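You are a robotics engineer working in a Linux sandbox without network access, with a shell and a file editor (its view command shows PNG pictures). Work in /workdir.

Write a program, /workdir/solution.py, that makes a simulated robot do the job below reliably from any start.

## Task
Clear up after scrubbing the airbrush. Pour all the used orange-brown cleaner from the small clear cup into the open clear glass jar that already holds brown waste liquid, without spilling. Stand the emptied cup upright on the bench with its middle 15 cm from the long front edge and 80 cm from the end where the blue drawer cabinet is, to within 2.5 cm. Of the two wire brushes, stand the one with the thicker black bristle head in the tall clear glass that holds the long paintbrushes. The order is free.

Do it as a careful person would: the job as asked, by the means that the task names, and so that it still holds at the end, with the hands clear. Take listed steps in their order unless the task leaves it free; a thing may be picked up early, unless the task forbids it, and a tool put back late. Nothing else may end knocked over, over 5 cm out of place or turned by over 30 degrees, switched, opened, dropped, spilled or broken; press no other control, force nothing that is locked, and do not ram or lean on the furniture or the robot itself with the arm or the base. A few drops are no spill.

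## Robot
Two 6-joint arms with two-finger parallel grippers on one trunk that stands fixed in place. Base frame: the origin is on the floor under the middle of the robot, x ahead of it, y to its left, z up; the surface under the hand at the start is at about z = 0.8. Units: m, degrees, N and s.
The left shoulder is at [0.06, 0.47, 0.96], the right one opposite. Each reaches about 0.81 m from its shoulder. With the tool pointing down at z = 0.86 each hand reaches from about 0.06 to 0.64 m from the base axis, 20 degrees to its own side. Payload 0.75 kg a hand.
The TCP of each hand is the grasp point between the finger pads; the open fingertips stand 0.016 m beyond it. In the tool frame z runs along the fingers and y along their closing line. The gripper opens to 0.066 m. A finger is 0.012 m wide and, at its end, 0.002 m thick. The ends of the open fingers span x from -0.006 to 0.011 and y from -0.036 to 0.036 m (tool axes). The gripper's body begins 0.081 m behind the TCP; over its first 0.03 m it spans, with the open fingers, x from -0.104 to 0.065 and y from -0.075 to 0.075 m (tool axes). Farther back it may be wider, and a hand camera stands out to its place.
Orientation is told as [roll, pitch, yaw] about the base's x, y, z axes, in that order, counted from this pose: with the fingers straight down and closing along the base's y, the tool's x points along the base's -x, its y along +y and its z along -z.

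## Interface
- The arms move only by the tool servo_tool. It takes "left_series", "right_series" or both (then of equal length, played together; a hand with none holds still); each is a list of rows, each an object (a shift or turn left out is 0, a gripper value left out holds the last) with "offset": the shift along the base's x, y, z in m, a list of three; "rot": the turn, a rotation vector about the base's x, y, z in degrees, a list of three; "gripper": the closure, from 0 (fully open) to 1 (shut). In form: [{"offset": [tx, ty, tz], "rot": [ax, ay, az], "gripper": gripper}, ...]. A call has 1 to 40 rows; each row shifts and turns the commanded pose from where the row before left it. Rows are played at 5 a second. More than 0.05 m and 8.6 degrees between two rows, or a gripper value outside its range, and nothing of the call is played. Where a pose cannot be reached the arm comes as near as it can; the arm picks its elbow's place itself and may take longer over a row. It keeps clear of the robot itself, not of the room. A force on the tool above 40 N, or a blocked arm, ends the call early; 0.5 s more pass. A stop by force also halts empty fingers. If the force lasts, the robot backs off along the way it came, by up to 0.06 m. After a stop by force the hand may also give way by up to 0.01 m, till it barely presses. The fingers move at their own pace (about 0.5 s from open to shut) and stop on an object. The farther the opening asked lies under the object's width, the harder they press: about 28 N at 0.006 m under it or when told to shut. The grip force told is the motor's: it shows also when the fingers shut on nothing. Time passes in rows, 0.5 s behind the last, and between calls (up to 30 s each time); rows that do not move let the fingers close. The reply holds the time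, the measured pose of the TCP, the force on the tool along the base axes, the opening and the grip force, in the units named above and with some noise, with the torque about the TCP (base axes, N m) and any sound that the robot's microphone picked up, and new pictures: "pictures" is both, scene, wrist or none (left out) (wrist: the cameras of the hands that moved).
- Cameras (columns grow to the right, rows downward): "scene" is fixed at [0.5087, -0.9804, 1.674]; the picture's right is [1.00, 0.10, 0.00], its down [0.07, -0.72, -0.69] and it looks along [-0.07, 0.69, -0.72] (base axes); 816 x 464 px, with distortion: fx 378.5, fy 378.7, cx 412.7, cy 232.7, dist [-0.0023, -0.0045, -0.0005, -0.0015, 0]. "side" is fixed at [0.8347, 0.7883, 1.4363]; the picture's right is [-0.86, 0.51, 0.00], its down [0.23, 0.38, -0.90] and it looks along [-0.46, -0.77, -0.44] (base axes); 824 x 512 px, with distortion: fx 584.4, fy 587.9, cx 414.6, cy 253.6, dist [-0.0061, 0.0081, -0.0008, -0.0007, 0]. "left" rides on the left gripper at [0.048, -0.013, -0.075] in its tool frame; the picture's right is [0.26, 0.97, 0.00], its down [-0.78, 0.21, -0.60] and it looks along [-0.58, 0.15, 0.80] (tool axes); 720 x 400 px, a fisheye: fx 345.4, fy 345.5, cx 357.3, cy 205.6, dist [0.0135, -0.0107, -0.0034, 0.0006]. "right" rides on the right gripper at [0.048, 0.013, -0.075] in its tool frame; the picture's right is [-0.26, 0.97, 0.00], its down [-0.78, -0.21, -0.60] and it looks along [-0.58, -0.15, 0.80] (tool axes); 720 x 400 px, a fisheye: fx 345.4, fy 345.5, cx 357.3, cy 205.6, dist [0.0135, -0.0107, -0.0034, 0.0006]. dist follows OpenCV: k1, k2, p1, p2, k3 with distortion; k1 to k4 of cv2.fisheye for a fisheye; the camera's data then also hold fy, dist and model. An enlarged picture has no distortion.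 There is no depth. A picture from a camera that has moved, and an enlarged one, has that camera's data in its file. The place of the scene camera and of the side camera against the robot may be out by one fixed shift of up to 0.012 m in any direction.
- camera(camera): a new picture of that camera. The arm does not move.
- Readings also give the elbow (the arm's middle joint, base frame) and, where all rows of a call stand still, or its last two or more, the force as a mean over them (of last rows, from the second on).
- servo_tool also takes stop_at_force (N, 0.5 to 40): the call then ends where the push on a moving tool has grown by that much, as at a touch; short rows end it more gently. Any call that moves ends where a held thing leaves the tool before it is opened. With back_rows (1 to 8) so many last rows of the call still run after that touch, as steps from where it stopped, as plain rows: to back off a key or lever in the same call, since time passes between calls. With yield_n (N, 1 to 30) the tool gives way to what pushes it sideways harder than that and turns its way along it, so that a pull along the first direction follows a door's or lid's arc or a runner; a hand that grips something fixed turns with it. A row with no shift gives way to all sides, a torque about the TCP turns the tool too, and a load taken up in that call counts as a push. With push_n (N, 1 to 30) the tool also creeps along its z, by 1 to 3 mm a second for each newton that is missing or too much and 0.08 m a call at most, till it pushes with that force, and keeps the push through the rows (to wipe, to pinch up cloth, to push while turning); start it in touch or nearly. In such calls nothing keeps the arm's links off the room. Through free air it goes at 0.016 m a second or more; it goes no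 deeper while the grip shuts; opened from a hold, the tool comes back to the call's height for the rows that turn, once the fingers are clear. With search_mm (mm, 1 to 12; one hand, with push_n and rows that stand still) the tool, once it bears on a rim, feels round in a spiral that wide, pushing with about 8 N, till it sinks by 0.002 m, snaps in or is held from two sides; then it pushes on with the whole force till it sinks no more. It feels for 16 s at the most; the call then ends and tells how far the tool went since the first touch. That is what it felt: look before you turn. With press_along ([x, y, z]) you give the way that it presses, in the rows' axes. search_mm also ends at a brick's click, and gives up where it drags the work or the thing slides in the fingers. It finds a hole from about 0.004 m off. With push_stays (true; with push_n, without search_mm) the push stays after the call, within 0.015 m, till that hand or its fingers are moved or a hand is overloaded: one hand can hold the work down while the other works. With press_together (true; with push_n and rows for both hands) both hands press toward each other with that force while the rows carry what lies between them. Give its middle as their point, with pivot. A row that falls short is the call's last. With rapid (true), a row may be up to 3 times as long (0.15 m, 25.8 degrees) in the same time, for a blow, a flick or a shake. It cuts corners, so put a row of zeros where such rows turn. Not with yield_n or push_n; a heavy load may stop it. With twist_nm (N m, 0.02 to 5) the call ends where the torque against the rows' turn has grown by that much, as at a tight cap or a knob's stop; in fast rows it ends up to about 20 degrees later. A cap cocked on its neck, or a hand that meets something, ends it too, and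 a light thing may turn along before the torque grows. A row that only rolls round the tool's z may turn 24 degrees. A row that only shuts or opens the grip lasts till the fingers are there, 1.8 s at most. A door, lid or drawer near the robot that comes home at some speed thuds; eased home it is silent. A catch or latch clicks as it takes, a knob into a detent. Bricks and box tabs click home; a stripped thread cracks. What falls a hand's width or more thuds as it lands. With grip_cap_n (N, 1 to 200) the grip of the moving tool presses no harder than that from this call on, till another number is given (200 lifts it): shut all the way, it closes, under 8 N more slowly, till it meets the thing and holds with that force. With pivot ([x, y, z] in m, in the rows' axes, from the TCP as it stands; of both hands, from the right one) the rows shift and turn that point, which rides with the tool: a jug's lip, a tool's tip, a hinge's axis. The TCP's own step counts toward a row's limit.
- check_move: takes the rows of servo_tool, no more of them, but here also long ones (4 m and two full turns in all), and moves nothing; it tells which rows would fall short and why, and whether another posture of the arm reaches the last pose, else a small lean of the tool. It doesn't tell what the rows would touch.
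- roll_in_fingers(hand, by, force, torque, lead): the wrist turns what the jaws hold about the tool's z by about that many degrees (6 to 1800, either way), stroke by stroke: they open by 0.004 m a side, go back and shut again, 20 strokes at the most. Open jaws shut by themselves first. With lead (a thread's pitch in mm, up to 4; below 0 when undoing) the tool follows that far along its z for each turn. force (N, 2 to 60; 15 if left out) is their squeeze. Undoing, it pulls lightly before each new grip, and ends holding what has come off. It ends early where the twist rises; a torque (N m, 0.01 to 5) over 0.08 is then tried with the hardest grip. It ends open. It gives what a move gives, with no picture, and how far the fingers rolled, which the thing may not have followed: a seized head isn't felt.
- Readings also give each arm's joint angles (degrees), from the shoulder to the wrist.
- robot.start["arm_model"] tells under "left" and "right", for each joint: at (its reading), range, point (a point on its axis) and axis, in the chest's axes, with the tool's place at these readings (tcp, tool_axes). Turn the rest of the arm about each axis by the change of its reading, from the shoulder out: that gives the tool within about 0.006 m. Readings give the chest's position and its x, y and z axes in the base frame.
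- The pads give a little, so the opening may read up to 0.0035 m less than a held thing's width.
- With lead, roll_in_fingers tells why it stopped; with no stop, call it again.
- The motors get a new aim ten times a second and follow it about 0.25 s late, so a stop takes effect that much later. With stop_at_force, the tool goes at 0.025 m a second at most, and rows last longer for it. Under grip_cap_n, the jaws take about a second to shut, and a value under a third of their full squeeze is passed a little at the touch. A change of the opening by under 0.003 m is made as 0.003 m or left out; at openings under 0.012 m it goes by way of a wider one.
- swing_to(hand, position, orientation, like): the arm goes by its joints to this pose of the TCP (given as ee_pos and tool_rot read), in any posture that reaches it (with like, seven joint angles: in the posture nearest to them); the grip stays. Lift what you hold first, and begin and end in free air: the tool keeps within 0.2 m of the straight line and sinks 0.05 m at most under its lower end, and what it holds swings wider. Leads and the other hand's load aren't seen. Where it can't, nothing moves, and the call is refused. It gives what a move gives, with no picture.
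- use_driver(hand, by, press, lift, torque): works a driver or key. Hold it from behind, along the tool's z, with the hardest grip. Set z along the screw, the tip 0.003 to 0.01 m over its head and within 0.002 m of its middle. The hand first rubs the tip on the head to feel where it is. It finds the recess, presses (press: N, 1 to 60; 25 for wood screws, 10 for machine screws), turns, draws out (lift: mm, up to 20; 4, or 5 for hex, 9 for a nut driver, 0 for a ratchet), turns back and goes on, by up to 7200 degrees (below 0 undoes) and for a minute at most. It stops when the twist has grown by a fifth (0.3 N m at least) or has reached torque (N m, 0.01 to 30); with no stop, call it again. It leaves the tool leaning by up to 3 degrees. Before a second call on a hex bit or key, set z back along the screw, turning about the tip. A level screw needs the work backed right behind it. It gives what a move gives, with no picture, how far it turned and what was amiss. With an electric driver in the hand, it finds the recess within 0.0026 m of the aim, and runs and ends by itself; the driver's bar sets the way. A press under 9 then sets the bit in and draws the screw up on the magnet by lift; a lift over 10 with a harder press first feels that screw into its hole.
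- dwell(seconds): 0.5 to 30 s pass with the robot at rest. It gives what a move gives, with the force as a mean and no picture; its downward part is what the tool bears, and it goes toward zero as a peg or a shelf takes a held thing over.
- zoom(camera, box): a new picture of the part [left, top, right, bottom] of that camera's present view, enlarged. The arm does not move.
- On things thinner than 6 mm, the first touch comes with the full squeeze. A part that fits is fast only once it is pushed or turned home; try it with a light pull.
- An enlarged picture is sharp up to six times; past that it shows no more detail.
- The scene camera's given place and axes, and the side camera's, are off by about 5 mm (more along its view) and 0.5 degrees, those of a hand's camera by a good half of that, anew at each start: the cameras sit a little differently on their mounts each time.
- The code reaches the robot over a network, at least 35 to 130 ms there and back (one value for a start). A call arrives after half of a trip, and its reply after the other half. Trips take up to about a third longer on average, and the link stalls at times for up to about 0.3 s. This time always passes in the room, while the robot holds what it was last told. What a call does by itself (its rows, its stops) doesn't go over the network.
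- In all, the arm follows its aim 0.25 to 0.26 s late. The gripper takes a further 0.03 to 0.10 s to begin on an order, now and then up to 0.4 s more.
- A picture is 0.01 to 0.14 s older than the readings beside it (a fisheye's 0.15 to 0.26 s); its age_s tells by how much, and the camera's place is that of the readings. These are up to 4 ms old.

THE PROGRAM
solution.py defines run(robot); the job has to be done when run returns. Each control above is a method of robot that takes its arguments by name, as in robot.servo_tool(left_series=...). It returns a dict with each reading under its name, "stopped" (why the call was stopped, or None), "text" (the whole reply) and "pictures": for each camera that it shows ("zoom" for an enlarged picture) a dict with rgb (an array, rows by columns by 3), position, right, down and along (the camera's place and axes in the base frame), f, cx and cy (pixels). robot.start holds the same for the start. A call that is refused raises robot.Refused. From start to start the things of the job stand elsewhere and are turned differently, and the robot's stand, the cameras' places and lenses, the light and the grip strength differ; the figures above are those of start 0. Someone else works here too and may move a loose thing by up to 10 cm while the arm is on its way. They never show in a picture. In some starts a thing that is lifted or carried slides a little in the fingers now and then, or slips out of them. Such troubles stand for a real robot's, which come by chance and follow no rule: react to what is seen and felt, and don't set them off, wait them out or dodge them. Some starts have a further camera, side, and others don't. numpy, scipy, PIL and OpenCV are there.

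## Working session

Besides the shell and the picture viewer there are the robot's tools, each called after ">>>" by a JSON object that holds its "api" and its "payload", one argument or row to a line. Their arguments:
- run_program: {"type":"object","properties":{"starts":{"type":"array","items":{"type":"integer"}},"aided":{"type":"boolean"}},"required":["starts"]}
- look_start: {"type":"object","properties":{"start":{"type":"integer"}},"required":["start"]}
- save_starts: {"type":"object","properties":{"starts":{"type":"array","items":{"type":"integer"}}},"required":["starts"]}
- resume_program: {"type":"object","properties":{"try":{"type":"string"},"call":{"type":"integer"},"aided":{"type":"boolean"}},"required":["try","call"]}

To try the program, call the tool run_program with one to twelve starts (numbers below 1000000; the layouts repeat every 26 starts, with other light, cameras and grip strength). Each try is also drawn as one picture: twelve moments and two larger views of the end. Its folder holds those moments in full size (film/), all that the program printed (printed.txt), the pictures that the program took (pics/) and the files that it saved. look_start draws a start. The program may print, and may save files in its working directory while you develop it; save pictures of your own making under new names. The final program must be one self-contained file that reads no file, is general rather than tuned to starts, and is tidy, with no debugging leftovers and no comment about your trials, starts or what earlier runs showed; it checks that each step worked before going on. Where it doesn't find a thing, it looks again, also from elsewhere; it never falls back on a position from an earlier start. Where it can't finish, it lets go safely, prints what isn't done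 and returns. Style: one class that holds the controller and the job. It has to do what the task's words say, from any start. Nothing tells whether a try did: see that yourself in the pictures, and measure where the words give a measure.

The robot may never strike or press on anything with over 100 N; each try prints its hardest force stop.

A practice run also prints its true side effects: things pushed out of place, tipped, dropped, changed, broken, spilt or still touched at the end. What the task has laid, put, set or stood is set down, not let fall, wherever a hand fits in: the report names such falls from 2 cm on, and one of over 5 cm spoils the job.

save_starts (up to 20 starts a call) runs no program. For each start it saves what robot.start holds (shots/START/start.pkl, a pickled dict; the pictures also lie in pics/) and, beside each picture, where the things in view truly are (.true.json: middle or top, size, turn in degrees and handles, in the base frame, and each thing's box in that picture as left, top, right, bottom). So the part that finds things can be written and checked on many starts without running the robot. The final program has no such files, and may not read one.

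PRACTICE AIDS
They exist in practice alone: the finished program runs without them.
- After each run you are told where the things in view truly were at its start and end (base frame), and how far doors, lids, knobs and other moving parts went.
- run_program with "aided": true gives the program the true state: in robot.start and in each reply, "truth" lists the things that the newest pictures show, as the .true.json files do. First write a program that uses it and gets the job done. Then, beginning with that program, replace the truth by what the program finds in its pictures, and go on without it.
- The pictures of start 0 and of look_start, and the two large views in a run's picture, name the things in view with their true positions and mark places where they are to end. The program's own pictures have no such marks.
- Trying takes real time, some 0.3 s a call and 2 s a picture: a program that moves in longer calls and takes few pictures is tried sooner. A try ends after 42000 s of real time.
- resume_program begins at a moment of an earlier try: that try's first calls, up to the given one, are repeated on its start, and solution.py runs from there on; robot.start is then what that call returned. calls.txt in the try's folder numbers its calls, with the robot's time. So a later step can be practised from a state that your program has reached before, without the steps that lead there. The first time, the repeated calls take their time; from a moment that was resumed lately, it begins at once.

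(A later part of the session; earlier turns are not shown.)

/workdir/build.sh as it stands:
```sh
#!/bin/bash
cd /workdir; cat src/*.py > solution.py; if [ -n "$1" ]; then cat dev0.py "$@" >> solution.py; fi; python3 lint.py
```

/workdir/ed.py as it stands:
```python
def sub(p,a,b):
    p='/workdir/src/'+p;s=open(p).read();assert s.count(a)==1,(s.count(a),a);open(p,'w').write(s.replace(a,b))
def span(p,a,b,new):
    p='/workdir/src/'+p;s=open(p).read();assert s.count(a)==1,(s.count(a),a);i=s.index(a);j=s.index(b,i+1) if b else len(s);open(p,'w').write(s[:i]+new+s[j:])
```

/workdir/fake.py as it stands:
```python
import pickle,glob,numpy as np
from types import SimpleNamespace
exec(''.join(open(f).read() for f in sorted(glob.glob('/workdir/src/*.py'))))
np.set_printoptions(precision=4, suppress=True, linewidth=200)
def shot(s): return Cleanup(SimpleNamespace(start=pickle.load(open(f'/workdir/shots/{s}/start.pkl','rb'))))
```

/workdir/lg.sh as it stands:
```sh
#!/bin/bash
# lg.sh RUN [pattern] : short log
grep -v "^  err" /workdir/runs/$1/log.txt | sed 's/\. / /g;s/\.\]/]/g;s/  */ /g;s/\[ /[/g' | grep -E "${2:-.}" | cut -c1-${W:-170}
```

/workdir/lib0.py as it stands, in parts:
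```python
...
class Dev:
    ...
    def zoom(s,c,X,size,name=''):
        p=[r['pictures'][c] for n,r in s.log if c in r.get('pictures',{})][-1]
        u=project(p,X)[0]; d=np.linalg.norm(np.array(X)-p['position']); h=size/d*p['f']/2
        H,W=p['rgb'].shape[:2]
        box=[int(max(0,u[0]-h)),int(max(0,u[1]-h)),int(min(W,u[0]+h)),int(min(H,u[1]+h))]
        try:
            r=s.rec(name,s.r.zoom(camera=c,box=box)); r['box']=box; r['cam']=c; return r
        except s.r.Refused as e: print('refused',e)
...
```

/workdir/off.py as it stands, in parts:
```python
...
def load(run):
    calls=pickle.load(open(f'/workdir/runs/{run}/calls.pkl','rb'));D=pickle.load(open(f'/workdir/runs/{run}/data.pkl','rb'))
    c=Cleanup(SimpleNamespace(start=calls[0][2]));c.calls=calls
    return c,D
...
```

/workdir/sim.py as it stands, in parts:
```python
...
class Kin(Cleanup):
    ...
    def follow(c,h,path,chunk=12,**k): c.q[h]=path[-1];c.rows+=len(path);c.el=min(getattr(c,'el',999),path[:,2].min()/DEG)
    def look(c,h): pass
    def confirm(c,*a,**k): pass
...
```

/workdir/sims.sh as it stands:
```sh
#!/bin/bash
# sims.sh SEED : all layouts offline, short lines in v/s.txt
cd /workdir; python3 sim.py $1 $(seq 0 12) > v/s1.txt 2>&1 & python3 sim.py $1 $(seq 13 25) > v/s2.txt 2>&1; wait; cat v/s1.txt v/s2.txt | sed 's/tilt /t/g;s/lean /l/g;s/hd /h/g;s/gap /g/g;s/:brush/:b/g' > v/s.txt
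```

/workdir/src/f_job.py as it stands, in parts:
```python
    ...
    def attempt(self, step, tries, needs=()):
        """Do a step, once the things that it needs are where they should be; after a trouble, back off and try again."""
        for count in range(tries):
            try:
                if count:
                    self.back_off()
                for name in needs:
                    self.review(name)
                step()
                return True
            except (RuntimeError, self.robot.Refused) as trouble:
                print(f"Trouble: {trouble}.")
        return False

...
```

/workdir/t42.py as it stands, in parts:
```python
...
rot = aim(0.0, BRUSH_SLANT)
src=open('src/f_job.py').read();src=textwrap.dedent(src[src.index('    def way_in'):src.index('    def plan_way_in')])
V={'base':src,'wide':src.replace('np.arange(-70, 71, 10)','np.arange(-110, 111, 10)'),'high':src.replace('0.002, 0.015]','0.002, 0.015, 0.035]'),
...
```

>>> {"api": "run_program", "payload": {
  "starts": [96,75,102,108]
}}

```text
start 96: the program ran to its end; ended at 819 s after 506 calls; force stops 0; side effects: none; picture: runs/021_start96/film.png
truly, at the start (base frame, m): small plastic cup middle [0.667, -0.102, 0.816], turned -90.0 degrees; waste jar middle [0.513, -0.326, 0.847], turned -143.0 degrees; front bench strip top [0.38, -0.1, 0.8], turned -90.0 degrees; big cleaning brush middle [0.412, 0.0, 0.804], turned -90.0 degrees; tall glass middle [0.507, 0.148, 0.875], turned 133.0 degrees; art brush middle [0.485, 0.147, 0.926], turned -177.0 degrees; art brush middle [0.493, 0.131, 0.926], turned -129.0 degrees; art brush middle [0.489, 0.158, 0.926], turned 151.0 degrees; art brush middle [0.506, 0.128, 0.924], turned -133.0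 degrees
truly, at the end (base frame, m): small plastic cup middle [0.389, -0.102, 0.816], turned -96.0 degrees; waste jar middle [0.513, -0.326, 0.847], turned -143.0 degrees; front bench strip top [0.38, -0.1, 0.8], turned -90.0 degrees; big cleaning brush middle [0.51, 0.149, 0.855], turned 48.0 degrees; tall glass middle [0.507, 0.148, 0.875], turned 133.0 degrees; art brush middle [0.489, 0.158, 0.926], turned 151.0 degrees; art brush middle [0.485, 0.147, 0.926], turned -177.0 degrees; waste jar cap middle [0.58, -0.44, 0.806], turned -90.0 degrees; art brush middle [0.493, 0.131, 0.926], turned -129.0 degrees; spray trigger middle [0.675, 0.5, 0.897], slid to -0.0 (shut 0.0, open 0.003); art brush middle [0.506, 0.128, 0.924], turned -133.0 degrees; whole airbrush middle [0.665, 0.5, 0.877], turned -90.0 degrees
truly, parts that move: pliers handle turns from 0 (shut) to 28 (open) degrees: -0 at the start, -0 to -0 on the way, -0 at the end; turntable plate turns from 0 (shut) to 360 (open) degrees: 0 at the start, 0 to 0 on the way, 0 at the end; spray trigger slides from 0 (shut) to 3 (open) mm: -0 at the start, -0 to -0 on the way, -0 at the end; regulator knob turns from 0 (shut) to 280 (open) degrees: 0 at the start, 0 to 0 on the way, 0 at the end; soft side of the wash bottle slides from 0 (shut) to 5 (open) mm: -0 at the start, -0 to -0 on the way, -0 at the end
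Trouble: the brush is no longer where it was.
Trouble: the glass is no longer where it was.
Trouble: the paintbrushes seem to bar the glass.
Trouble: the cup is no longer where it was.
Trouble: the jar is no longer where it was.
The job is done.

start 75: the program ran to its end; ended at 752 s after 467 calls; force stops 0; side effects: none; picture: runs/021_start75/film.png
truly, at the start (base frame, m): small plastic cup middle [0.667, -0.102, 0.816], turned -90.0 degrees; waste jar middle [0.468, -0.225, 0.847], turned -91.0 degrees; front bench strip top [0.38, -0.1, 0.8], turned -90.0 degrees; big cleaning brush middle [0.412, 0.0, 0.804], turned -90.0 degrees; tall glass middle [0.427, 0.171, 0.875], turned -121.0 degrees; art brush middle [0.422, 0.151, 0.926], turned -103.0 degrees; art brush middle [0.434, 0.15, 0.926], turned -72.0 degrees; art brush middle [0.447, 0.162, 0.926], turned -24.0 degrees; art brush middle [0.447, 0.175, 0.924], turned -27.0 degrees
truly, at the end (base frame, m): small plastic cup middle [0.388, -0.099, 0.816], turned -108.0 degrees; waste jar middle [0.468, -0.225, 0.847], turned -91.0 degrees; front bench strip top [0.38, -0.1, 0.8], turned -90.0 degrees; big cleaning brush middle [0.426, 0.172, 0.855], turned -110.0 degrees; tall glass middle [0.427, 0.171, 0.875], turned -121.0 degrees; art brush middle [0.447, 0.175, 0.924], turned -27.0 degrees; art brush middle [0.447, 0.162, 0.926], turned -24.0 degrees; art brush middle [0.422, 0.151, 0.926], turned -103.0 degrees; art brush middle [0.434, 0.15, 0.926], turned -72.0 degrees; waste jar cap middle [0.58, -0.44, 0.806], turned -90.0 degrees; spray trigger middle [0.675, 0.5, 0.897], slid to -0.0 (shut 0.0, open 0.003)
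truly, parts that move: pliers handle turns from 0 (shut) to 28 (open) degrees: -0 at the start, -0 to -0 on the way, -0 at the end; turntable plate turns from 0 (shut) to 360 (open) degrees: 0 at the start, 0 to 0 on the way, 0 at the end; spray trigger slides from 0 (shut) to 3 (open) mm: -0 at the start, -0 to -0 on the way, -0 at the end; regulator knob turns from 0 (shut) to 280 (open) degrees: 0 at the start, 0 to 0 on the way, 0 at the end; compressor power key slides from 0 (shut) to 2 (open) mm: -0 at the start, -0 to -0 on the way, -0 at the end; soft side of the wash bottle slides from 0 (shut) to 5 (open) mm: -0 at the start, -0 to -0 on the way, -0 at the end
Trouble: the brush is no longer where it was.
Trouble: the glass is no longer where it was.
Trouble: the cup is no longer where it was.
Trouble: the jar is no longer where it was.
The job is done.

start 102: the program ran to its end; ended at 714 s after 443 calls; force stops 0; side effects: none; picture: runs/021_start102/film.png
truly, at the start (base frame, m): small plastic cup middle [0.667, -0.102, 0.816], turned -90.0 degrees; waste jar middle [0.394, -0.239, 0.847], turned -20.0 degrees; front bench strip top [0.38, -0.1, 0.8], turned -90.0 degrees; big cleaning brush middle [0.412, 0.0, 0.804], turned -90.0 degrees; tall glass middle [0.428, 0.139, 0.875], turned 22.0 degrees; art brush middle [0.41, 0.147, 0.924], turned 116.0 degrees; art brush middle [0.417, 0.158, 0.926], turned 120.0 degrees; art brush middle [0.435, 0.16, 0.926], turned 72.0 degrees; art brush middle [0.444, 0.152, 0.926], turned 40.0 degrees
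truly, at the end (base frame, m): small plastic cup middle [0.389, -0.102, 0.816], turned -119.0 degrees; waste jar middle [0.394, -0.239, 0.847], turned -20.0 degrees; front bench strip top [0.38, -0.1, 0.8], turned -90.0 degrees; big cleaning brush middle [0.429, 0.132, 0.856], turned 38.0 degrees; tall glass middle [0.428, 0.139, 0.875], turned 22.0 degrees; art brush middle [0.417, 0.158, 0.926], turned 120.0 degrees; art brush middle [0.435, 0.16, 0.926], turned 72.0 degrees; art brush middle [0.411, 0.148, 0.924], turned 115.0 degrees; art brush middle [0.444, 0.152, 0.926], turned 40.0 degrees; waste jar cap middle [0.58, -0.44, 0.806], turned -90.0 degrees
truly, parts that move: pliers handle turns from 0 (shut) to 28 (open) degrees: -0 at the start, -0 to -0 on the way, -0 at the end; turntable plate turns from 0 (shut) to 360 (open) degrees: 0 at the start, 0 to 0 on the way, 0 at the end; spray trigger slides from 0 (shut) to 3 (open) mm: -0 at the start, -0 to -0 on the way, -0 at the end; regulator knob turns from 0 (shut) to 280 (open) degrees: 0 at the start, 0 to 0 on the way, 0 at the end
Trouble: the brush is no longer where it was.
Trouble: the glass is no longer where it was.
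Trouble: the cup is no longer where it was.
Trouble: the jar is no longer where it was.
The job is done.

start 108: the program ran to its end; ended at 679 s after 428 calls; force stops 0; side effects: none; picture: runs/021_start108/film.png
truly, at the start (base frame, m): small plastic cup middle [0.617, -0.102, 0.816], turned -90.0 degrees; waste jar middle [0.436, -0.242, 0.847], turned -148.0 degrees; front bench strip top [0.33, -0.1, 0.8], turned -90.0 degrees; big cleaning brush middle [0.362, 0.0, 0.804], turned -90.0 degrees; tall glass middle [0.433, 0.252, 0.875], turned 72.0 degrees; art brush middle [0.415, 0.244, 0.924], turned 166.0 degrees; art brush middle [0.411, 0.256, 0.926], turned 169.0 degrees; art brush middle [0.422, 0.27, 0.926], turned 121.0 degrees; art brush middle [0.433, 0.273, 0.926], turned 90.0 degrees
truly, at the end (base frame, m): small plastic cup middle [0.343, -0.095, 0.816], turned -107.0 degrees; waste jar middle [0.436, -0.242, 0.847], turned -148.0 degrees; front bench strip top [0.33, -0.1, 0.8], turned -90.0 degrees; tall glass middle [0.433, 0.252, 0.875], turned 72.0 degrees; art brush middle [0.422, 0.27, 0.926], turned 121.0 degrees; art brush middle [0.433, 0.273, 0.926], turned 90.0 degrees; art brush middle [0.411, 0.256, 0.926], turned 169.0 degrees; art brush middle [0.415, 0.244, 0.924], turned 166.0 degrees; spray trigger middle [0.625, 0.5, 0.897], slid to -0.0 (shut 0.0, open 0.003); waste jar cap middle [0.53, -0.44, 0.806], turned -90.0 degrees; whole airbrush middle [0.614, 0.5, 0.877], turned -90.0 degrees; air hose middle [0.595, 0.498, 0.813]
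truly, parts that move: pliers handle turns from 0 (shut) to 28 (open) degrees: -0 at the start, -0 to -0 on the way, -0 at the end; soft side of the wash bottle slides from 0 (shut) to 5 (open) mm: -0 at the start, -0 to -0 on the way, -0 at the end; turntable plate turns from 0 (shut) to 360 (open) degrees: 0 at the start, 0 to 0 on the way, 0 at the end; spray trigger slides from 0 (shut) to 3 (open) mm: -0 at the start, -0 to -0 on the way, -0 at the end; regulator knob turns from 0 (shut) to 280 (open) degrees: 0 at the start, 0 to 0 on the way, 0 at the end; compressor power key slides from 0 (shut) to 2 (open) mm: -0 at the start, -0 to -0 on the way, -0 at the end; drain lever turns from 0 (shut) to 90 (open) degrees: -0 at the start, -0 to -0 on the way, -0 at the end
Trouble: the brush is no longer where it was.
Trouble: the glass is no longer where it was.
Trouble: the cup is no longer where it was.
Trouble: the jar is no longer where it was.
The job is done.
```

```bash
cd /workdir && head -12 v/s.txt; ./lg.sh 021_start108 'PRINT|in glass|sides|release|STOP|TEXT|real'; ls runs/021_start108/film
```

```text
Traceback (most recent call last):
  File "/workdir/sim.py", line 50, in <module>
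    try: f()
         ~^^
  File "<string>", line 1404, in stand_brush
  File "<string>", line 1101, in review
  File "<string>", line 1047, in inspect
  File "<string>", line 1022, in pictures_of
  File "<string>", line 920, in close_ups
AttributeError: 'types.SimpleNamespace' object has no attribute 'zoom'
Traceback (most recent call last):
  File "/workdir/sim.py", line 50, in <module>
 sides [84 90 96 120 126 132 162 168 174 180 186 192 198 204 210 216]
[93 t178] PRINT Trouble: the brush is no longer where it was stand_brush/fetch_brush/take_brush/confirm
[168 t296] release right w 0.0078
[206 t347] PRINT Trouble: the glass is no longer where it was stand_brush/insert_brush/confirm
 sides [84 90 96 114 120 126 132 156 162 168 174 180 186 192 198 204 210 216 222 228]
[256 t422] release left w 0.0076
[264 t434] in glass True {'sc': 0.43, 'ri': 0.35, 'le': 0.79}
[281 t452] PRINT Trouble: the cup is no longer where it was empty_cup/take_cup/confirm
[354 t558] PRINT Trouble: the jar is no longer where it was empty_cup/confirm
[413 t651] release right w 0.0367
[428 t679] PRINT The job is done 
real 954.8274335861206 cpu 130.904061267 MB 452.5 goal [0.339 -0.096 0.8 ]
00_0s.png
01_26s.png
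02_52s.png
03_89s.png
04_147s.png
05_188s.png
06_238s.png
07_291s.png
08_362s.png
09_486s.png
10_576s.png
11_679s.png
```

View /workdir/runs/021_start108/film.png

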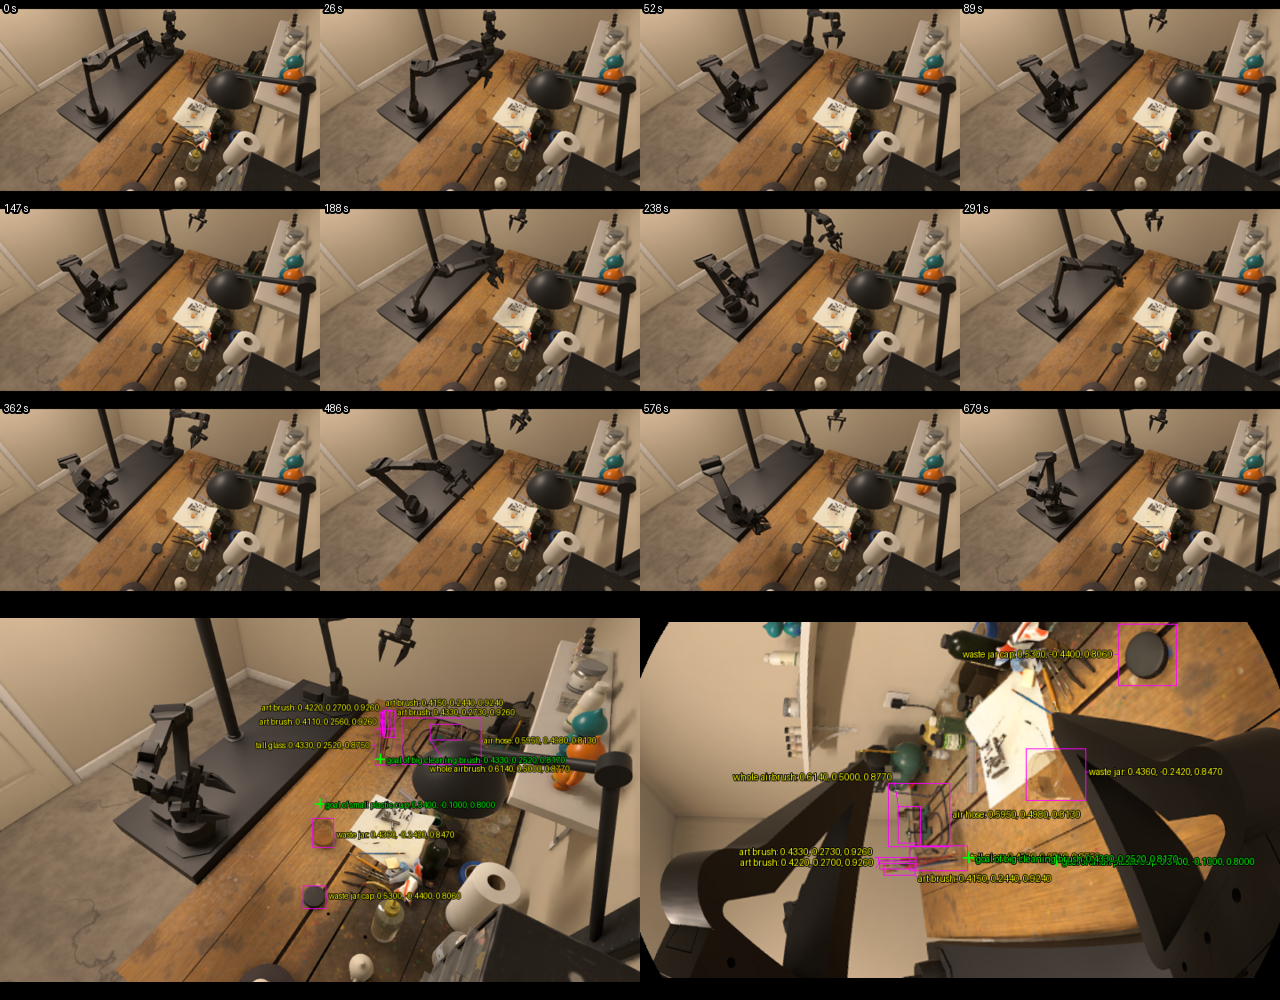

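```bash
cd /workdir && sed -i 's/^    def look(c,h): pass/    def look(c,h): pass\n    def review(c,n): pass/' sim.py && python3 rp.py 021_start108 260 265 && cp v/a.png v/b.png
```

```text
[(262, 'scene', 'zoom'), (263, 'right', 'zoom'), (264, 'left', 'zoom'), (265, 'scene', 'zoom')]
```

View /workdir/v/b.png

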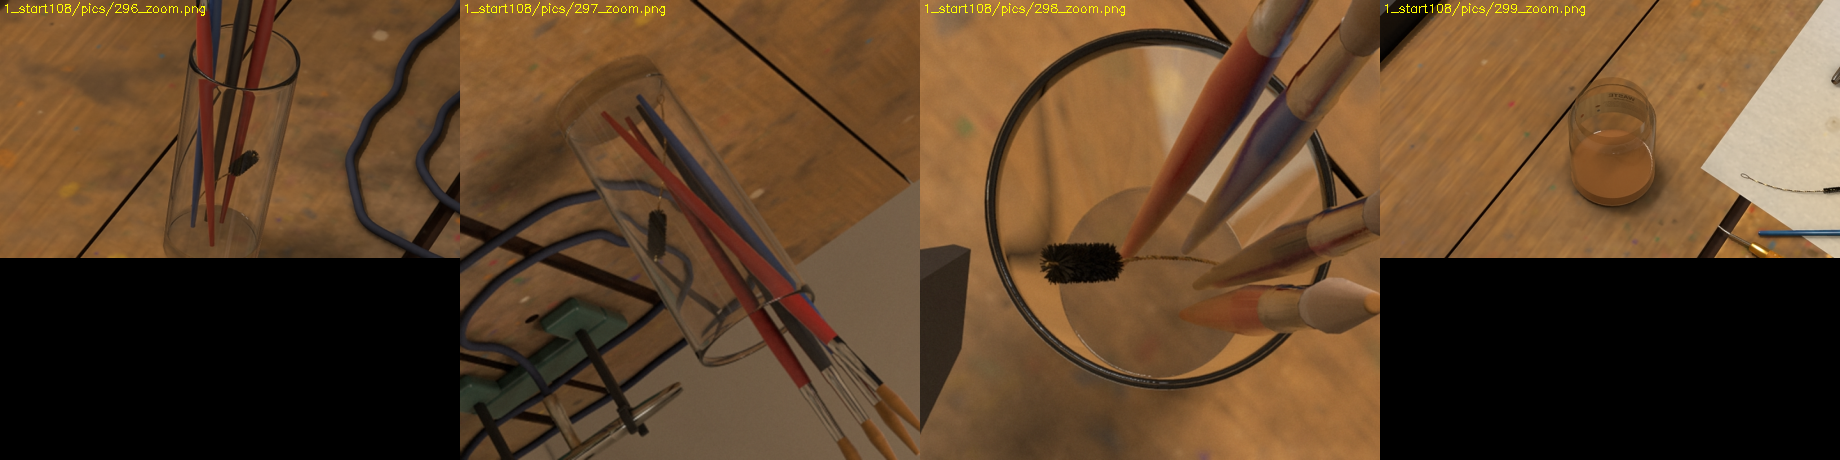

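```bash
cd /workdir && export OMP_NUM_THREADS=1 && python3 - <<'E'
from ed import *
sub('f_job.py','except (RuntimeError, self.robot.Refused) as trouble:','except (RuntimeError, ValueError, self.robot.Refused) as trouble:')
E
./build.sh && timeout 280 ./sims.sh 0; grep -c . v/s.txt; grep -E 'FAIL|Error' v/s.txt | cut -c1-300; timeout 280 ./sims.sh 7; grep -c . v/s.txt; grep -E 'FAIL|Error' v/s.txt | cut -c1-400; rm -rf src_021; cp -r src src_021; ls runs | sed 's/.*start//' | sort -n | uniq | tr '\n' ' '; tail -5 solution.py
```

```text
28
28
0 1 2 3 4 5 6 7 8 9 10 13 16 20 37 38 40 41 44 45 46 47 50 53 60 68 73 75 77 82 96 102 108         print("Not done: " + "; ".join(left) + "." if left else "The job is done.")


def run(robot):
    Cleanup(robot).run()
```

>>> {"api": "run_program", "payload": {
  "starts": [1026,1028,1029,1031,1036,1020]
}}

```text
start 1026: the program ran to its end; ended at 442 s after 285 calls; force stops 0; side effects: none; picture: runs/022_start1026/film.png
truly, at the start (base frame, m): small plastic cup middle [0.667, -0.102, 0.816], turned -90.0 degrees; waste jar middle [0.474, -0.289, 0.847], turned -16.0 degrees; front bench strip top [0.38, -0.1, 0.8], turned -90.0 degrees; big cleaning brush middle [0.412, 0.0, 0.804], turned -90.0 degrees; tall glass middle [0.383, 0.182, 0.875], turned -106.0 degrees; art brush middle [0.384, 0.161, 0.926], turned -87.0 degrees; art brush middle [0.395, 0.164, 0.926], turned -56.0 degrees; art brush middle [0.405, 0.179, 0.926], turned -8.0 degrees; art brush middle [0.401, 0.191, 0.924], turned -11.0 degrees
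truly, at the end (base frame, m): small plastic cup middle [0.39, -0.098, 0.816], turned -102.0 degrees; waste jar middle [0.474, -0.289, 0.847], turned -16.0 degrees; front bench strip top [0.38, -0.1, 0.8], turned -90.0 degrees; big cleaning brush middle [0.382, 0.179, 0.856], turned 46.0 degrees; tall glass middle [0.383, 0.182, 0.875], turned -106.0 degrees; art brush middle [0.401, 0.191, 0.924], turned -11.0 degrees; art brush middle [0.405, 0.179, 0.926], turned -8.0 degrees; art brush middle [0.395, 0.164, 0.926], turned -56.0 degrees; art brush middle [0.384, 0.161, 0.926], turned -87.0 degrees; waste jar cap middle [0.58, -0.44, 0.806], turned -90.0 degrees; spray trigger middle [0.675, 0.5, 0.897], slid to -0.0 (shut 0.0, open 0.003); whole airbrush middle [0.664, 0.5, 0.877], turned -90.0 degrees
truly, parts that move: pliers handle turns from 0 (shut) to 28 (open) degrees: -0 at the start, -0 to -0 on the way, -0 at the end; turntable plate turns from 0 (shut) to 360 (open) degrees: 0 at the start, 0 to 0 on the way, 0 at the end; regulator knob turns from 0 (shut) to 280 (open) degrees: 0 at the start, 0 to 0 on the way, 0 at the end; spray trigger slides from 0 (shut) to 3 (open) mm: -0 at the start, -0 to -0 on the way, -0 at the end; soft side of the wash bottle slides from 0 (shut) to 5 (open) mm: -0 at the start, -0 to -0 on the way, -0 at the end
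The job is done.

start 1028: the program ran to its end; ended at 436 s after 287 calls; force stops 0; side effects: none; picture: runs/022_start1028/film.png
truly, at the start (base frame, m): small plastic cup middle [0.667, -0.102, 0.816], turned -90.0 degrees; waste jar middle [0.494, -0.324, 0.847], turned 10.0 degrees; front bench strip top [0.38, -0.1, 0.8], turned -90.0 degrees; big cleaning brush middle [0.412, 0.0, 0.804], turned -90.0 degrees; tall glass middle [0.374, 0.178, 0.875], turned -123.0 degrees; art brush middle [0.394, 0.181, 0.924], turned -29.0 degrees; art brush middle [0.394, 0.168, 0.926], turned -26.0 degrees; art brush middle [0.368, 0.158, 0.926], turned -105.0 degrees; art brush middle [0.38, 0.157, 0.926], turned -74.0 degrees; whole airbrush middle [0.664, 0.5, 0.877], turned -90.0 degrees; air hose middle [0.645, 0.498, 0.813]; airbrush stand middle [0.675, 0.51, 0.846], turned -90.0 degrees
truly, at the end (base frame, m): small plastic cup middle [0.391, -0.099, 0.816], turned -41.0 degrees; waste jar middle [0.494, -0.324, 0.847], turned 10.0 degrees; front bench strip top [0.38, -0.1, 0.8], turned -90.0 degrees; big cleaning brush middle [0.372, 0.179, 0.855], turned -109.0 degrees; tall glass middle [0.374, 0.178, 0.875], turned -123.0 degrees; art brush middle [0.394, 0.181, 0.924], turned -29.0 degrees; art brush middle [0.394, 0.168, 0.926], turned -26.0 degrees; art brush middle [0.368, 0.158, 0.926], turned -105.0 degrees; art brush middle [0.38, 0.157, 0.926], turned -74.0 degrees; waste jar cap middle [0.58, -0.44, 0.806], turned -90.0 degrees; spray trigger middle [0.675, 0.5, 0.897], slid to -0.0 (shut 0.0, open 0.003); whole airbrush middle [0.664, 0.5, 0.877], turned -90.0 degrees
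truly, parts that move: pliers handle turns from 0 (shut) to 28 (open) degrees: -0 at the start, -0 to -0 on the way, -0 at the end; turntable plate turns from 0 (shut) to 360 (open) degrees: 0 at the start, 0 to 0 on the way, 0 at the end; regulator knob turns from 0 (shut) to 280 (open) degrees: 0 at the start, 0 to 0 on the way, 0 at the end; spray trigger slides from 0 (shut) to 3 (open) mm: -0 at the start, -0 to -0 on the way, -0 at the end; soft side of the wash bottle slides from 0 (shut) to 5 (open) mm: -0 at the start, -0 to -0 on the way, -0 at the end
The job is done.

start 1029: the program ran to its end; ended at 399 s after 275 calls; force stops 0; side effects: none; picture: runs/022_start1029/film.png
truly, at the start (base frame, m): small plastic cup middle [0.617, -0.102, 0.816], turned -90.0 degrees; waste jar middle [0.302, -0.218, 0.847], turned 157.0 degrees; front bench strip top [0.33, -0.1, 0.8], turned -90.0 degrees; big cleaning brush middle [0.362, 0.0, 0.804], turned -90.0 degrees; tall glass middle [0.428, 0.171, 0.875], turned -82.0 degrees; art brush middle [0.437, 0.152, 0.926], turned -64.0 degrees; art brush middle [0.446, 0.159, 0.926], turned -33.0 degrees; art brush middle [0.441, 0.186, 0.924], turned 12.0 degrees; art brush middle [0.449, 0.177, 0.926], turned 15.0 degrees; airbrush handle middle [0.557, -0.026, 0.806], turned -6.0 degrees; small cleaning brush middle [0.574, -0.167, 0.803], turned -51.0 degrees
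truly, at the end (base frame, m): small plastic cup middle [0.341, -0.102, 0.816], turned -175.0 degrees; waste jar middle [0.302, -0.218, 0.847], turned 157.0 degrees; front bench strip top [0.33, -0.1, 0.8], turned -90.0 degrees; big cleaning brush middle [0.432, 0.176, 0.858], turned 36.0 degrees; tall glass middle [0.428, 0.171, 0.875], turned -82.0 degrees; art brush middle [0.441, 0.186, 0.924], turned 12.0 degrees; art brush middle [0.449, 0.177, 0.926], turned 16.0 degrees; art brush middle [0.446, 0.159, 0.926], turned -33.0 degrees; art brush middle [0.437, 0.152, 0.926], turned -64.0 degrees; spray trigger middle [0.625, 0.5, 0.897], slid to -0.0 (shut 0.0, open 0.003); waste jar cap middle [0.53, -0.44, 0.806], turned -90.0 degrees; whole airbrush middle [0.614, 0.5, 0.877], turned -90.0 degrees; air hose middle [0.595, 0.498, 0.813]; blank toy head middle [0.58, -0.735, 0.914], turned -90.0 degrees
truly, parts that move: pliers handle turns from 0 (shut) to 28 (open) degrees: -0 at the start, -0 to -0 on the way, -0 at the end; soft side of the wash bottle slides from 0 (shut) to 5 (open) mm: -0 at the start, -0 to -0 on the way, -0 at the end; turntable plate turns from 0 (shut) to 360 (open) degrees: 0 at the start, 0 to 0 on the way, 0 at the end; spray trigger slides from 0 (shut) to 3 (open) mm: -0 at the start, -0 to -0 on the way, -0 at the end; regulator knob turns from 0 (shut) to 280 (open) degrees: 0 at the start, 0 to 0 on the way, 0 at the end; drain lever turns from 0 (shut) to 90 (open) degrees: -0 at the start, -0 to -0 on the way, -0 at the end
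The job is done.

start 1031: the program ran to its end; ended at 468 s after 306 calls; force stops 0; side effects: none; picture: runs/022_start1031/film.png
truly, at the start (base frame, m): small plastic cup middle [0.667, -0.152, 0.816], turned -90.0 degrees; waste jar middle [0.351, -0.275, 0.847], turned -125.0 degrees; front bench strip top [0.38, -0.15, 0.8], turned -90.0 degrees; big cleaning brush middle [0.412, -0.05, 0.804], turned -90.0 degrees; tall glass middle [0.428, 0.188, 0.875], turned -111.0 degrees; art brush middle [0.427, 0.167, 0.926], turned -93.0 degrees; art brush middle [0.439, 0.169, 0.926], turned -61.0 degrees; art brush middle [0.45, 0.183, 0.926], turned -13.0 degrees; art brush middle [0.446, 0.195, 0.924], turned -16.0 degrees
truly, at the end (base frame, m): small plastic cup middle [0.389, -0.15, 0.816], turned -149.0 degrees; waste jar middle [0.351, -0.275, 0.847], turned -125.0 degrees; front bench strip top [0.38, -0.15, 0.8], turned -90.0 degrees; big cleaning brush middle [0.433, 0.181, 0.863], turned -113.0 degrees; tall glass middle [0.428, 0.188, 0.875], turned -111.0 degrees; art brush middle [0.446, 0.195, 0.924], turned -16.0 degrees; art brush middle [0.45, 0.183, 0.926], turned -12.0 degrees; art brush middle [0.427, 0.167, 0.926], turned -93.0 degrees; art brush middle [0.439, 0.169, 0.926], turned -61.0 degrees; waste jar cap middle [0.58, -0.49, 0.806], turned -90.0 degrees; spray trigger middle [0.675, 0.45, 0.897], slid to -0.0 (shut 0.0, open 0.003)
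truly, parts that move: pliers handle turns from 0 (shut) to 28 (open) degrees: -0 at the start, -0 to -0 on the way, -0 at the end; turntable plate turns from 0 (shut) to 360 (open) degrees: 0 at the start, 0 to 0 on the way, 0 at the end; regulator knob turns from 0 (shut) to 280 (open) degrees: 0 at the start, 0 to 0 on the way, 0 at the end; spray trigger slides from 0 (shut) to 3 (open) mm: -0 at the start, -0 to -0 on the way, -0 at the end; compressor power key slides from 0 (shut) to 2 (open) mm: -0 at the start, -0 to -0 on the way, -0 at the end
The job is done.

start 1036: the program ran to its end; ended at 437 s after 293 calls; force stops 0; side effects: none; picture: runs/022_start1036/film.png
truly, at the start (base frame, m): small plastic cup middle [0.667, -0.102, 0.816], turned -90.0 degrees; waste jar middle [0.442, -0.281, 0.847], turned 54.0 degrees; front bench strip top [0.38, -0.1, 0.8], turned -90.0 degrees; big cleaning brush middle [0.412, 0.0, 0.804], turned -90.0 degrees; tall glass middle [0.378, 0.21, 0.875], turned 55.0 degrees; art brush middle [0.358, 0.207, 0.924], turned 149.0 degrees; art brush middle [0.358, 0.22, 0.926], turned 152.0 degrees; art brush middle [0.373, 0.231, 0.926], turned 104.0 degrees; art brush middle [0.384, 0.23, 0.926], turned 73.0 degrees
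truly, at the end (base frame, m): small plastic cup middle [0.388, -0.097, 0.816], turned -104.0 degrees; waste jar middle [0.442, -0.281, 0.847], turned 54.0 degrees; front bench strip top [0.38, -0.1, 0.8], turned -90.0 degrees; big cleaning brush middle [0.378, 0.211, 0.855], turned -107.0 degrees; tall glass middle [0.378, 0.21, 0.875], turned 55.0 degrees; art brush middle [0.372, 0.231, 0.926], turned 104.0 degrees; art brush middle [0.382, 0.231, 0.926], turned 85.0 degrees; art brush middle [0.358, 0.219, 0.926], turned 158.0 degrees; art brush middle [0.358, 0.207, 0.924], turned 149.0 degrees; waste jar cap middle [0.58, -0.44, 0.806], turned -90.0 degrees; spray trigger middle [0.675, 0.5, 0.897], slid to -0.0 (shut 0.0, open 0.003)
truly, parts that move: pliers handle turns from 0 (shut) to 28 (open) degrees: -0 at the start, -0 to -0 on the way, -0 at the end; turntable plate turns from 0 (shut) to 360 (open) degrees: 0 at the start, 0 to 0 on the way, 0 at the end; spray trigger slides from 0 (shut) to 3 (open) mm: -0 at the start, -0 to -0 on the way, -0 at the end; regulator knob turns from 0 (shut) to 280 (open) degrees: 0 at the start, 0 to 0 on the way, 0 at the end; compressor power key slides from 0 (shut) to 2 (open) mm: -0 at the start, -0 to -0 on the way, -0 at the end; soft side of the wash bottle slides from 0 (shut) to 5 (open) mm: -0 at the start, -0 to -0 on the way, -0 at the end
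The job is done.

start 1020: the program ran to its end; ended at 421 s after 274 calls; force stops 0; side effects: none; picture: runs/022_start1020/film.png
truly, at the start (base frame, m): small plastic cup middle [0.667, -0.102, 0.816], turned -90.0 degrees; waste jar middle [0.507, -0.324, 0.847], turned 165.0 degrees; front bench strip top [0.38, -0.1, 0.8], turned -90.0 degrees; big cleaning brush middle [0.412, 0.0, 0.804], turned -90.0 degrees; tall glass middle [0.484, 0.092, 0.875], turned 11.0 degrees; art brush middle [0.468, 0.104, 0.924], turned 105.0 degrees; whole airbrush middle [0.665, 0.5, 0.877], turned -90.0 degrees; art brush middle [0.477, 0.113, 0.926], turned 109.0 degrees; art brush middle [0.502, 0.102, 0.926], turned 29.0 degrees; art brush middle [0.495, 0.111, 0.926], turned 60.0 degrees; air hose middle [0.645, 0.497, 0.813]; airbrush stand middle [0.675, 0.51, 0.846], turned -90.0 degrees
truly, at the end (base frame, m): small plastic cup middle [0.389, -0.103, 0.816], turned -106.0 degrees; waste jar middle [0.507, -0.324, 0.847], turned 165.0 degrees; front bench strip top [0.38, -0.1, 0.8], turned -90.0 degrees; big cleaning brush middle [0.483, 0.091, 0.854], turned -38.0 degrees; tall glass middle [0.484, 0.092, 0.875], turned 11.0 degrees; waste jar cap middle [0.58, -0.44, 0.806], turned -90.0 degrees; art brush middle [0.477, 0.113, 0.926], turned 109.0 degrees; art brush middle [0.468, 0.104, 0.924], turned 105.0 degrees; spray trigger middle [0.675, 0.5, 0.897], slid to -0.0 (shut 0.0, open 0.003); art brush middle [0.495, 0.111, 0.926], turned 60.0 degrees
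truly, parts that move: pliers handle turns from 0 (shut) to 28 (open) degrees: -0 at the start, -0 to -0 on the way, -0 at the end; spray trigger slides from 0 (shut) to 3 (open) mm: -0 at the start, -0 to -0 on the way, -0 at the end; turntable plate turns from 0 (shut) to 360 (open) degrees: 0 at the start, 0 to 0 on the way, 0 at the end; regulator knob turns from 0 (shut) to 280 (open) degrees: 0 at the start, 0 to 0 on the way, 0 at the end; compressor power key slides from 0 (shut) to 2 (open) mm: -0 at the start, -0 to -0 on the way, -0 at the end; soft side of the wash bottle slides from 0 (shut) to 5 (open) mm: -0 at the start, -0 to -0 on the way, -0 at the end
The job is done.
```

```bash
cd /workdir && tail -22 runs/022_start1026/calls.txt | cut -c1-140; ls runs/022_start1026/pics | tail -8; ls runs/022_start1026; cat $(ls runs/022_start1026/pics/*zoom.json | tail -1) | tr -d ' \n' | cut -c1-400
```

```text
264 406.5 s zoom
265 408.5 s servo_tool
266 409.5 s servo_tool
267 410.5 s servo_tool
268 412.1 s servo_tool
269 414.5 s servo_tool
270 417.0 s servo_tool
271 419.4 s servo_tool
272 422.7 s servo_tool
273 425.7 s servo_tool
274 426.8 s dwell
275 426.9 s camera
276 427.5 s zoom
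277 427.6 s zoom
278 427.7 s zoom
279 427.9 s zoom
280 430.9 s servo_tool
281 433.7 s servo_tool
282 436.3 s servo_tool
283 438.5 s servo_tool
284 440.0 s servo_tool
285 442.2 s servo_tool
311_zoom.json
311_zoom.png
312_zoom.json
312_zoom.png
313_zoom.json
313_zoom.png
314_zoom.json
314_zoom.png
calls.txt
film
film.png
pics
printed.txt
solution.py
{"position":[0.7287,0.8667,1.3243],"right":[-0.9147,0.4041,0.0],"down":[0.1527,0.3457,-0.9258],"along":[-0.3741,-0.8469,-0.3779],"f":5132.0,"cx":765.0,"cy":-107.7,"age_s":0.093}
```

```bash
cd /workdir && cat > proof.py <<'E'
# proof.py PREFIX : per run, the last close-up of the glass and of the cup from a hand -> v/a.png
import sys,glob,json,cv2,numpy as np
def truth(n):
    T={}
    for f in glob.glob(f'shots/{n%26}/pics/*.true.json'):
        for t in json.load(open(f))['things']: T[t['name']]=t
    return T
def crop(run,P,size,last):
    c=[]
    for f in sorted(glob.glob(run+'/pics/*zoom.json')):
        j=json.load(open(f));d=P-j['position'];l=np.array([j['right'],j['down'],j['along']])@d
        if l[2]<=0: continue
        u,v=l[:2]/l[2]*j['f']+[j['cx'],j['cy']];r=size*j['f']/l[2]
        if 0<u<900 and 0<v<700:
            im=cv2.imread(f[:-4]+'png');h,w=im.shape[:2]
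            if abs(u-w/2)<.25*w and abs(v-h/2)<.3*h: c.append((l[2],im,u,v,r))
    _,im,u,v,r=min(c[-last:],key=lambda x:x[0]);k=130/r
    return cv2.warpAffine(im,np.float32([[k,0,130-k*u],[0,k,130-k*v]]),(260,260),flags=cv2.INTER_AREA)
cols=[]
for run in sorted(glob.glob(f'runs/{sys.argv[1]}*')):
    n=int(run.split('start')[1]);T=truth(n)
    a=crop(run,np.r_[T['tall glass']['centre'][:2],.89],.05,3);b=crop(run,np.array(T['front bench strip']['top'])+[.01,0,.016],.03,4)
    im=np.vstack([a,b]);cv2.putText(im,str(n),(4,18),0,.6,(0,255,255),2);cols.append(im)
cv2.imwrite('v/a.png',np.hstack(cols))
E
python3 proof.py 022
```

```text
(no output)
```

View /workdir/v/a.png

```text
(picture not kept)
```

```bash
cd /workdir && sed -i 's/if abs(u-w\/2)<.25\*w and abs(v-h\/2)<.3\*h:/if abs(u-w\/2)<.25*w and abs(v-h\/2)<.3*h and .22<r\/max(h,w)<.9:/' proof.py && python3 proof.py 022_start1020 && cmp solution.py runs/022_start1020/solution.py && echo same
```

```text
same
```

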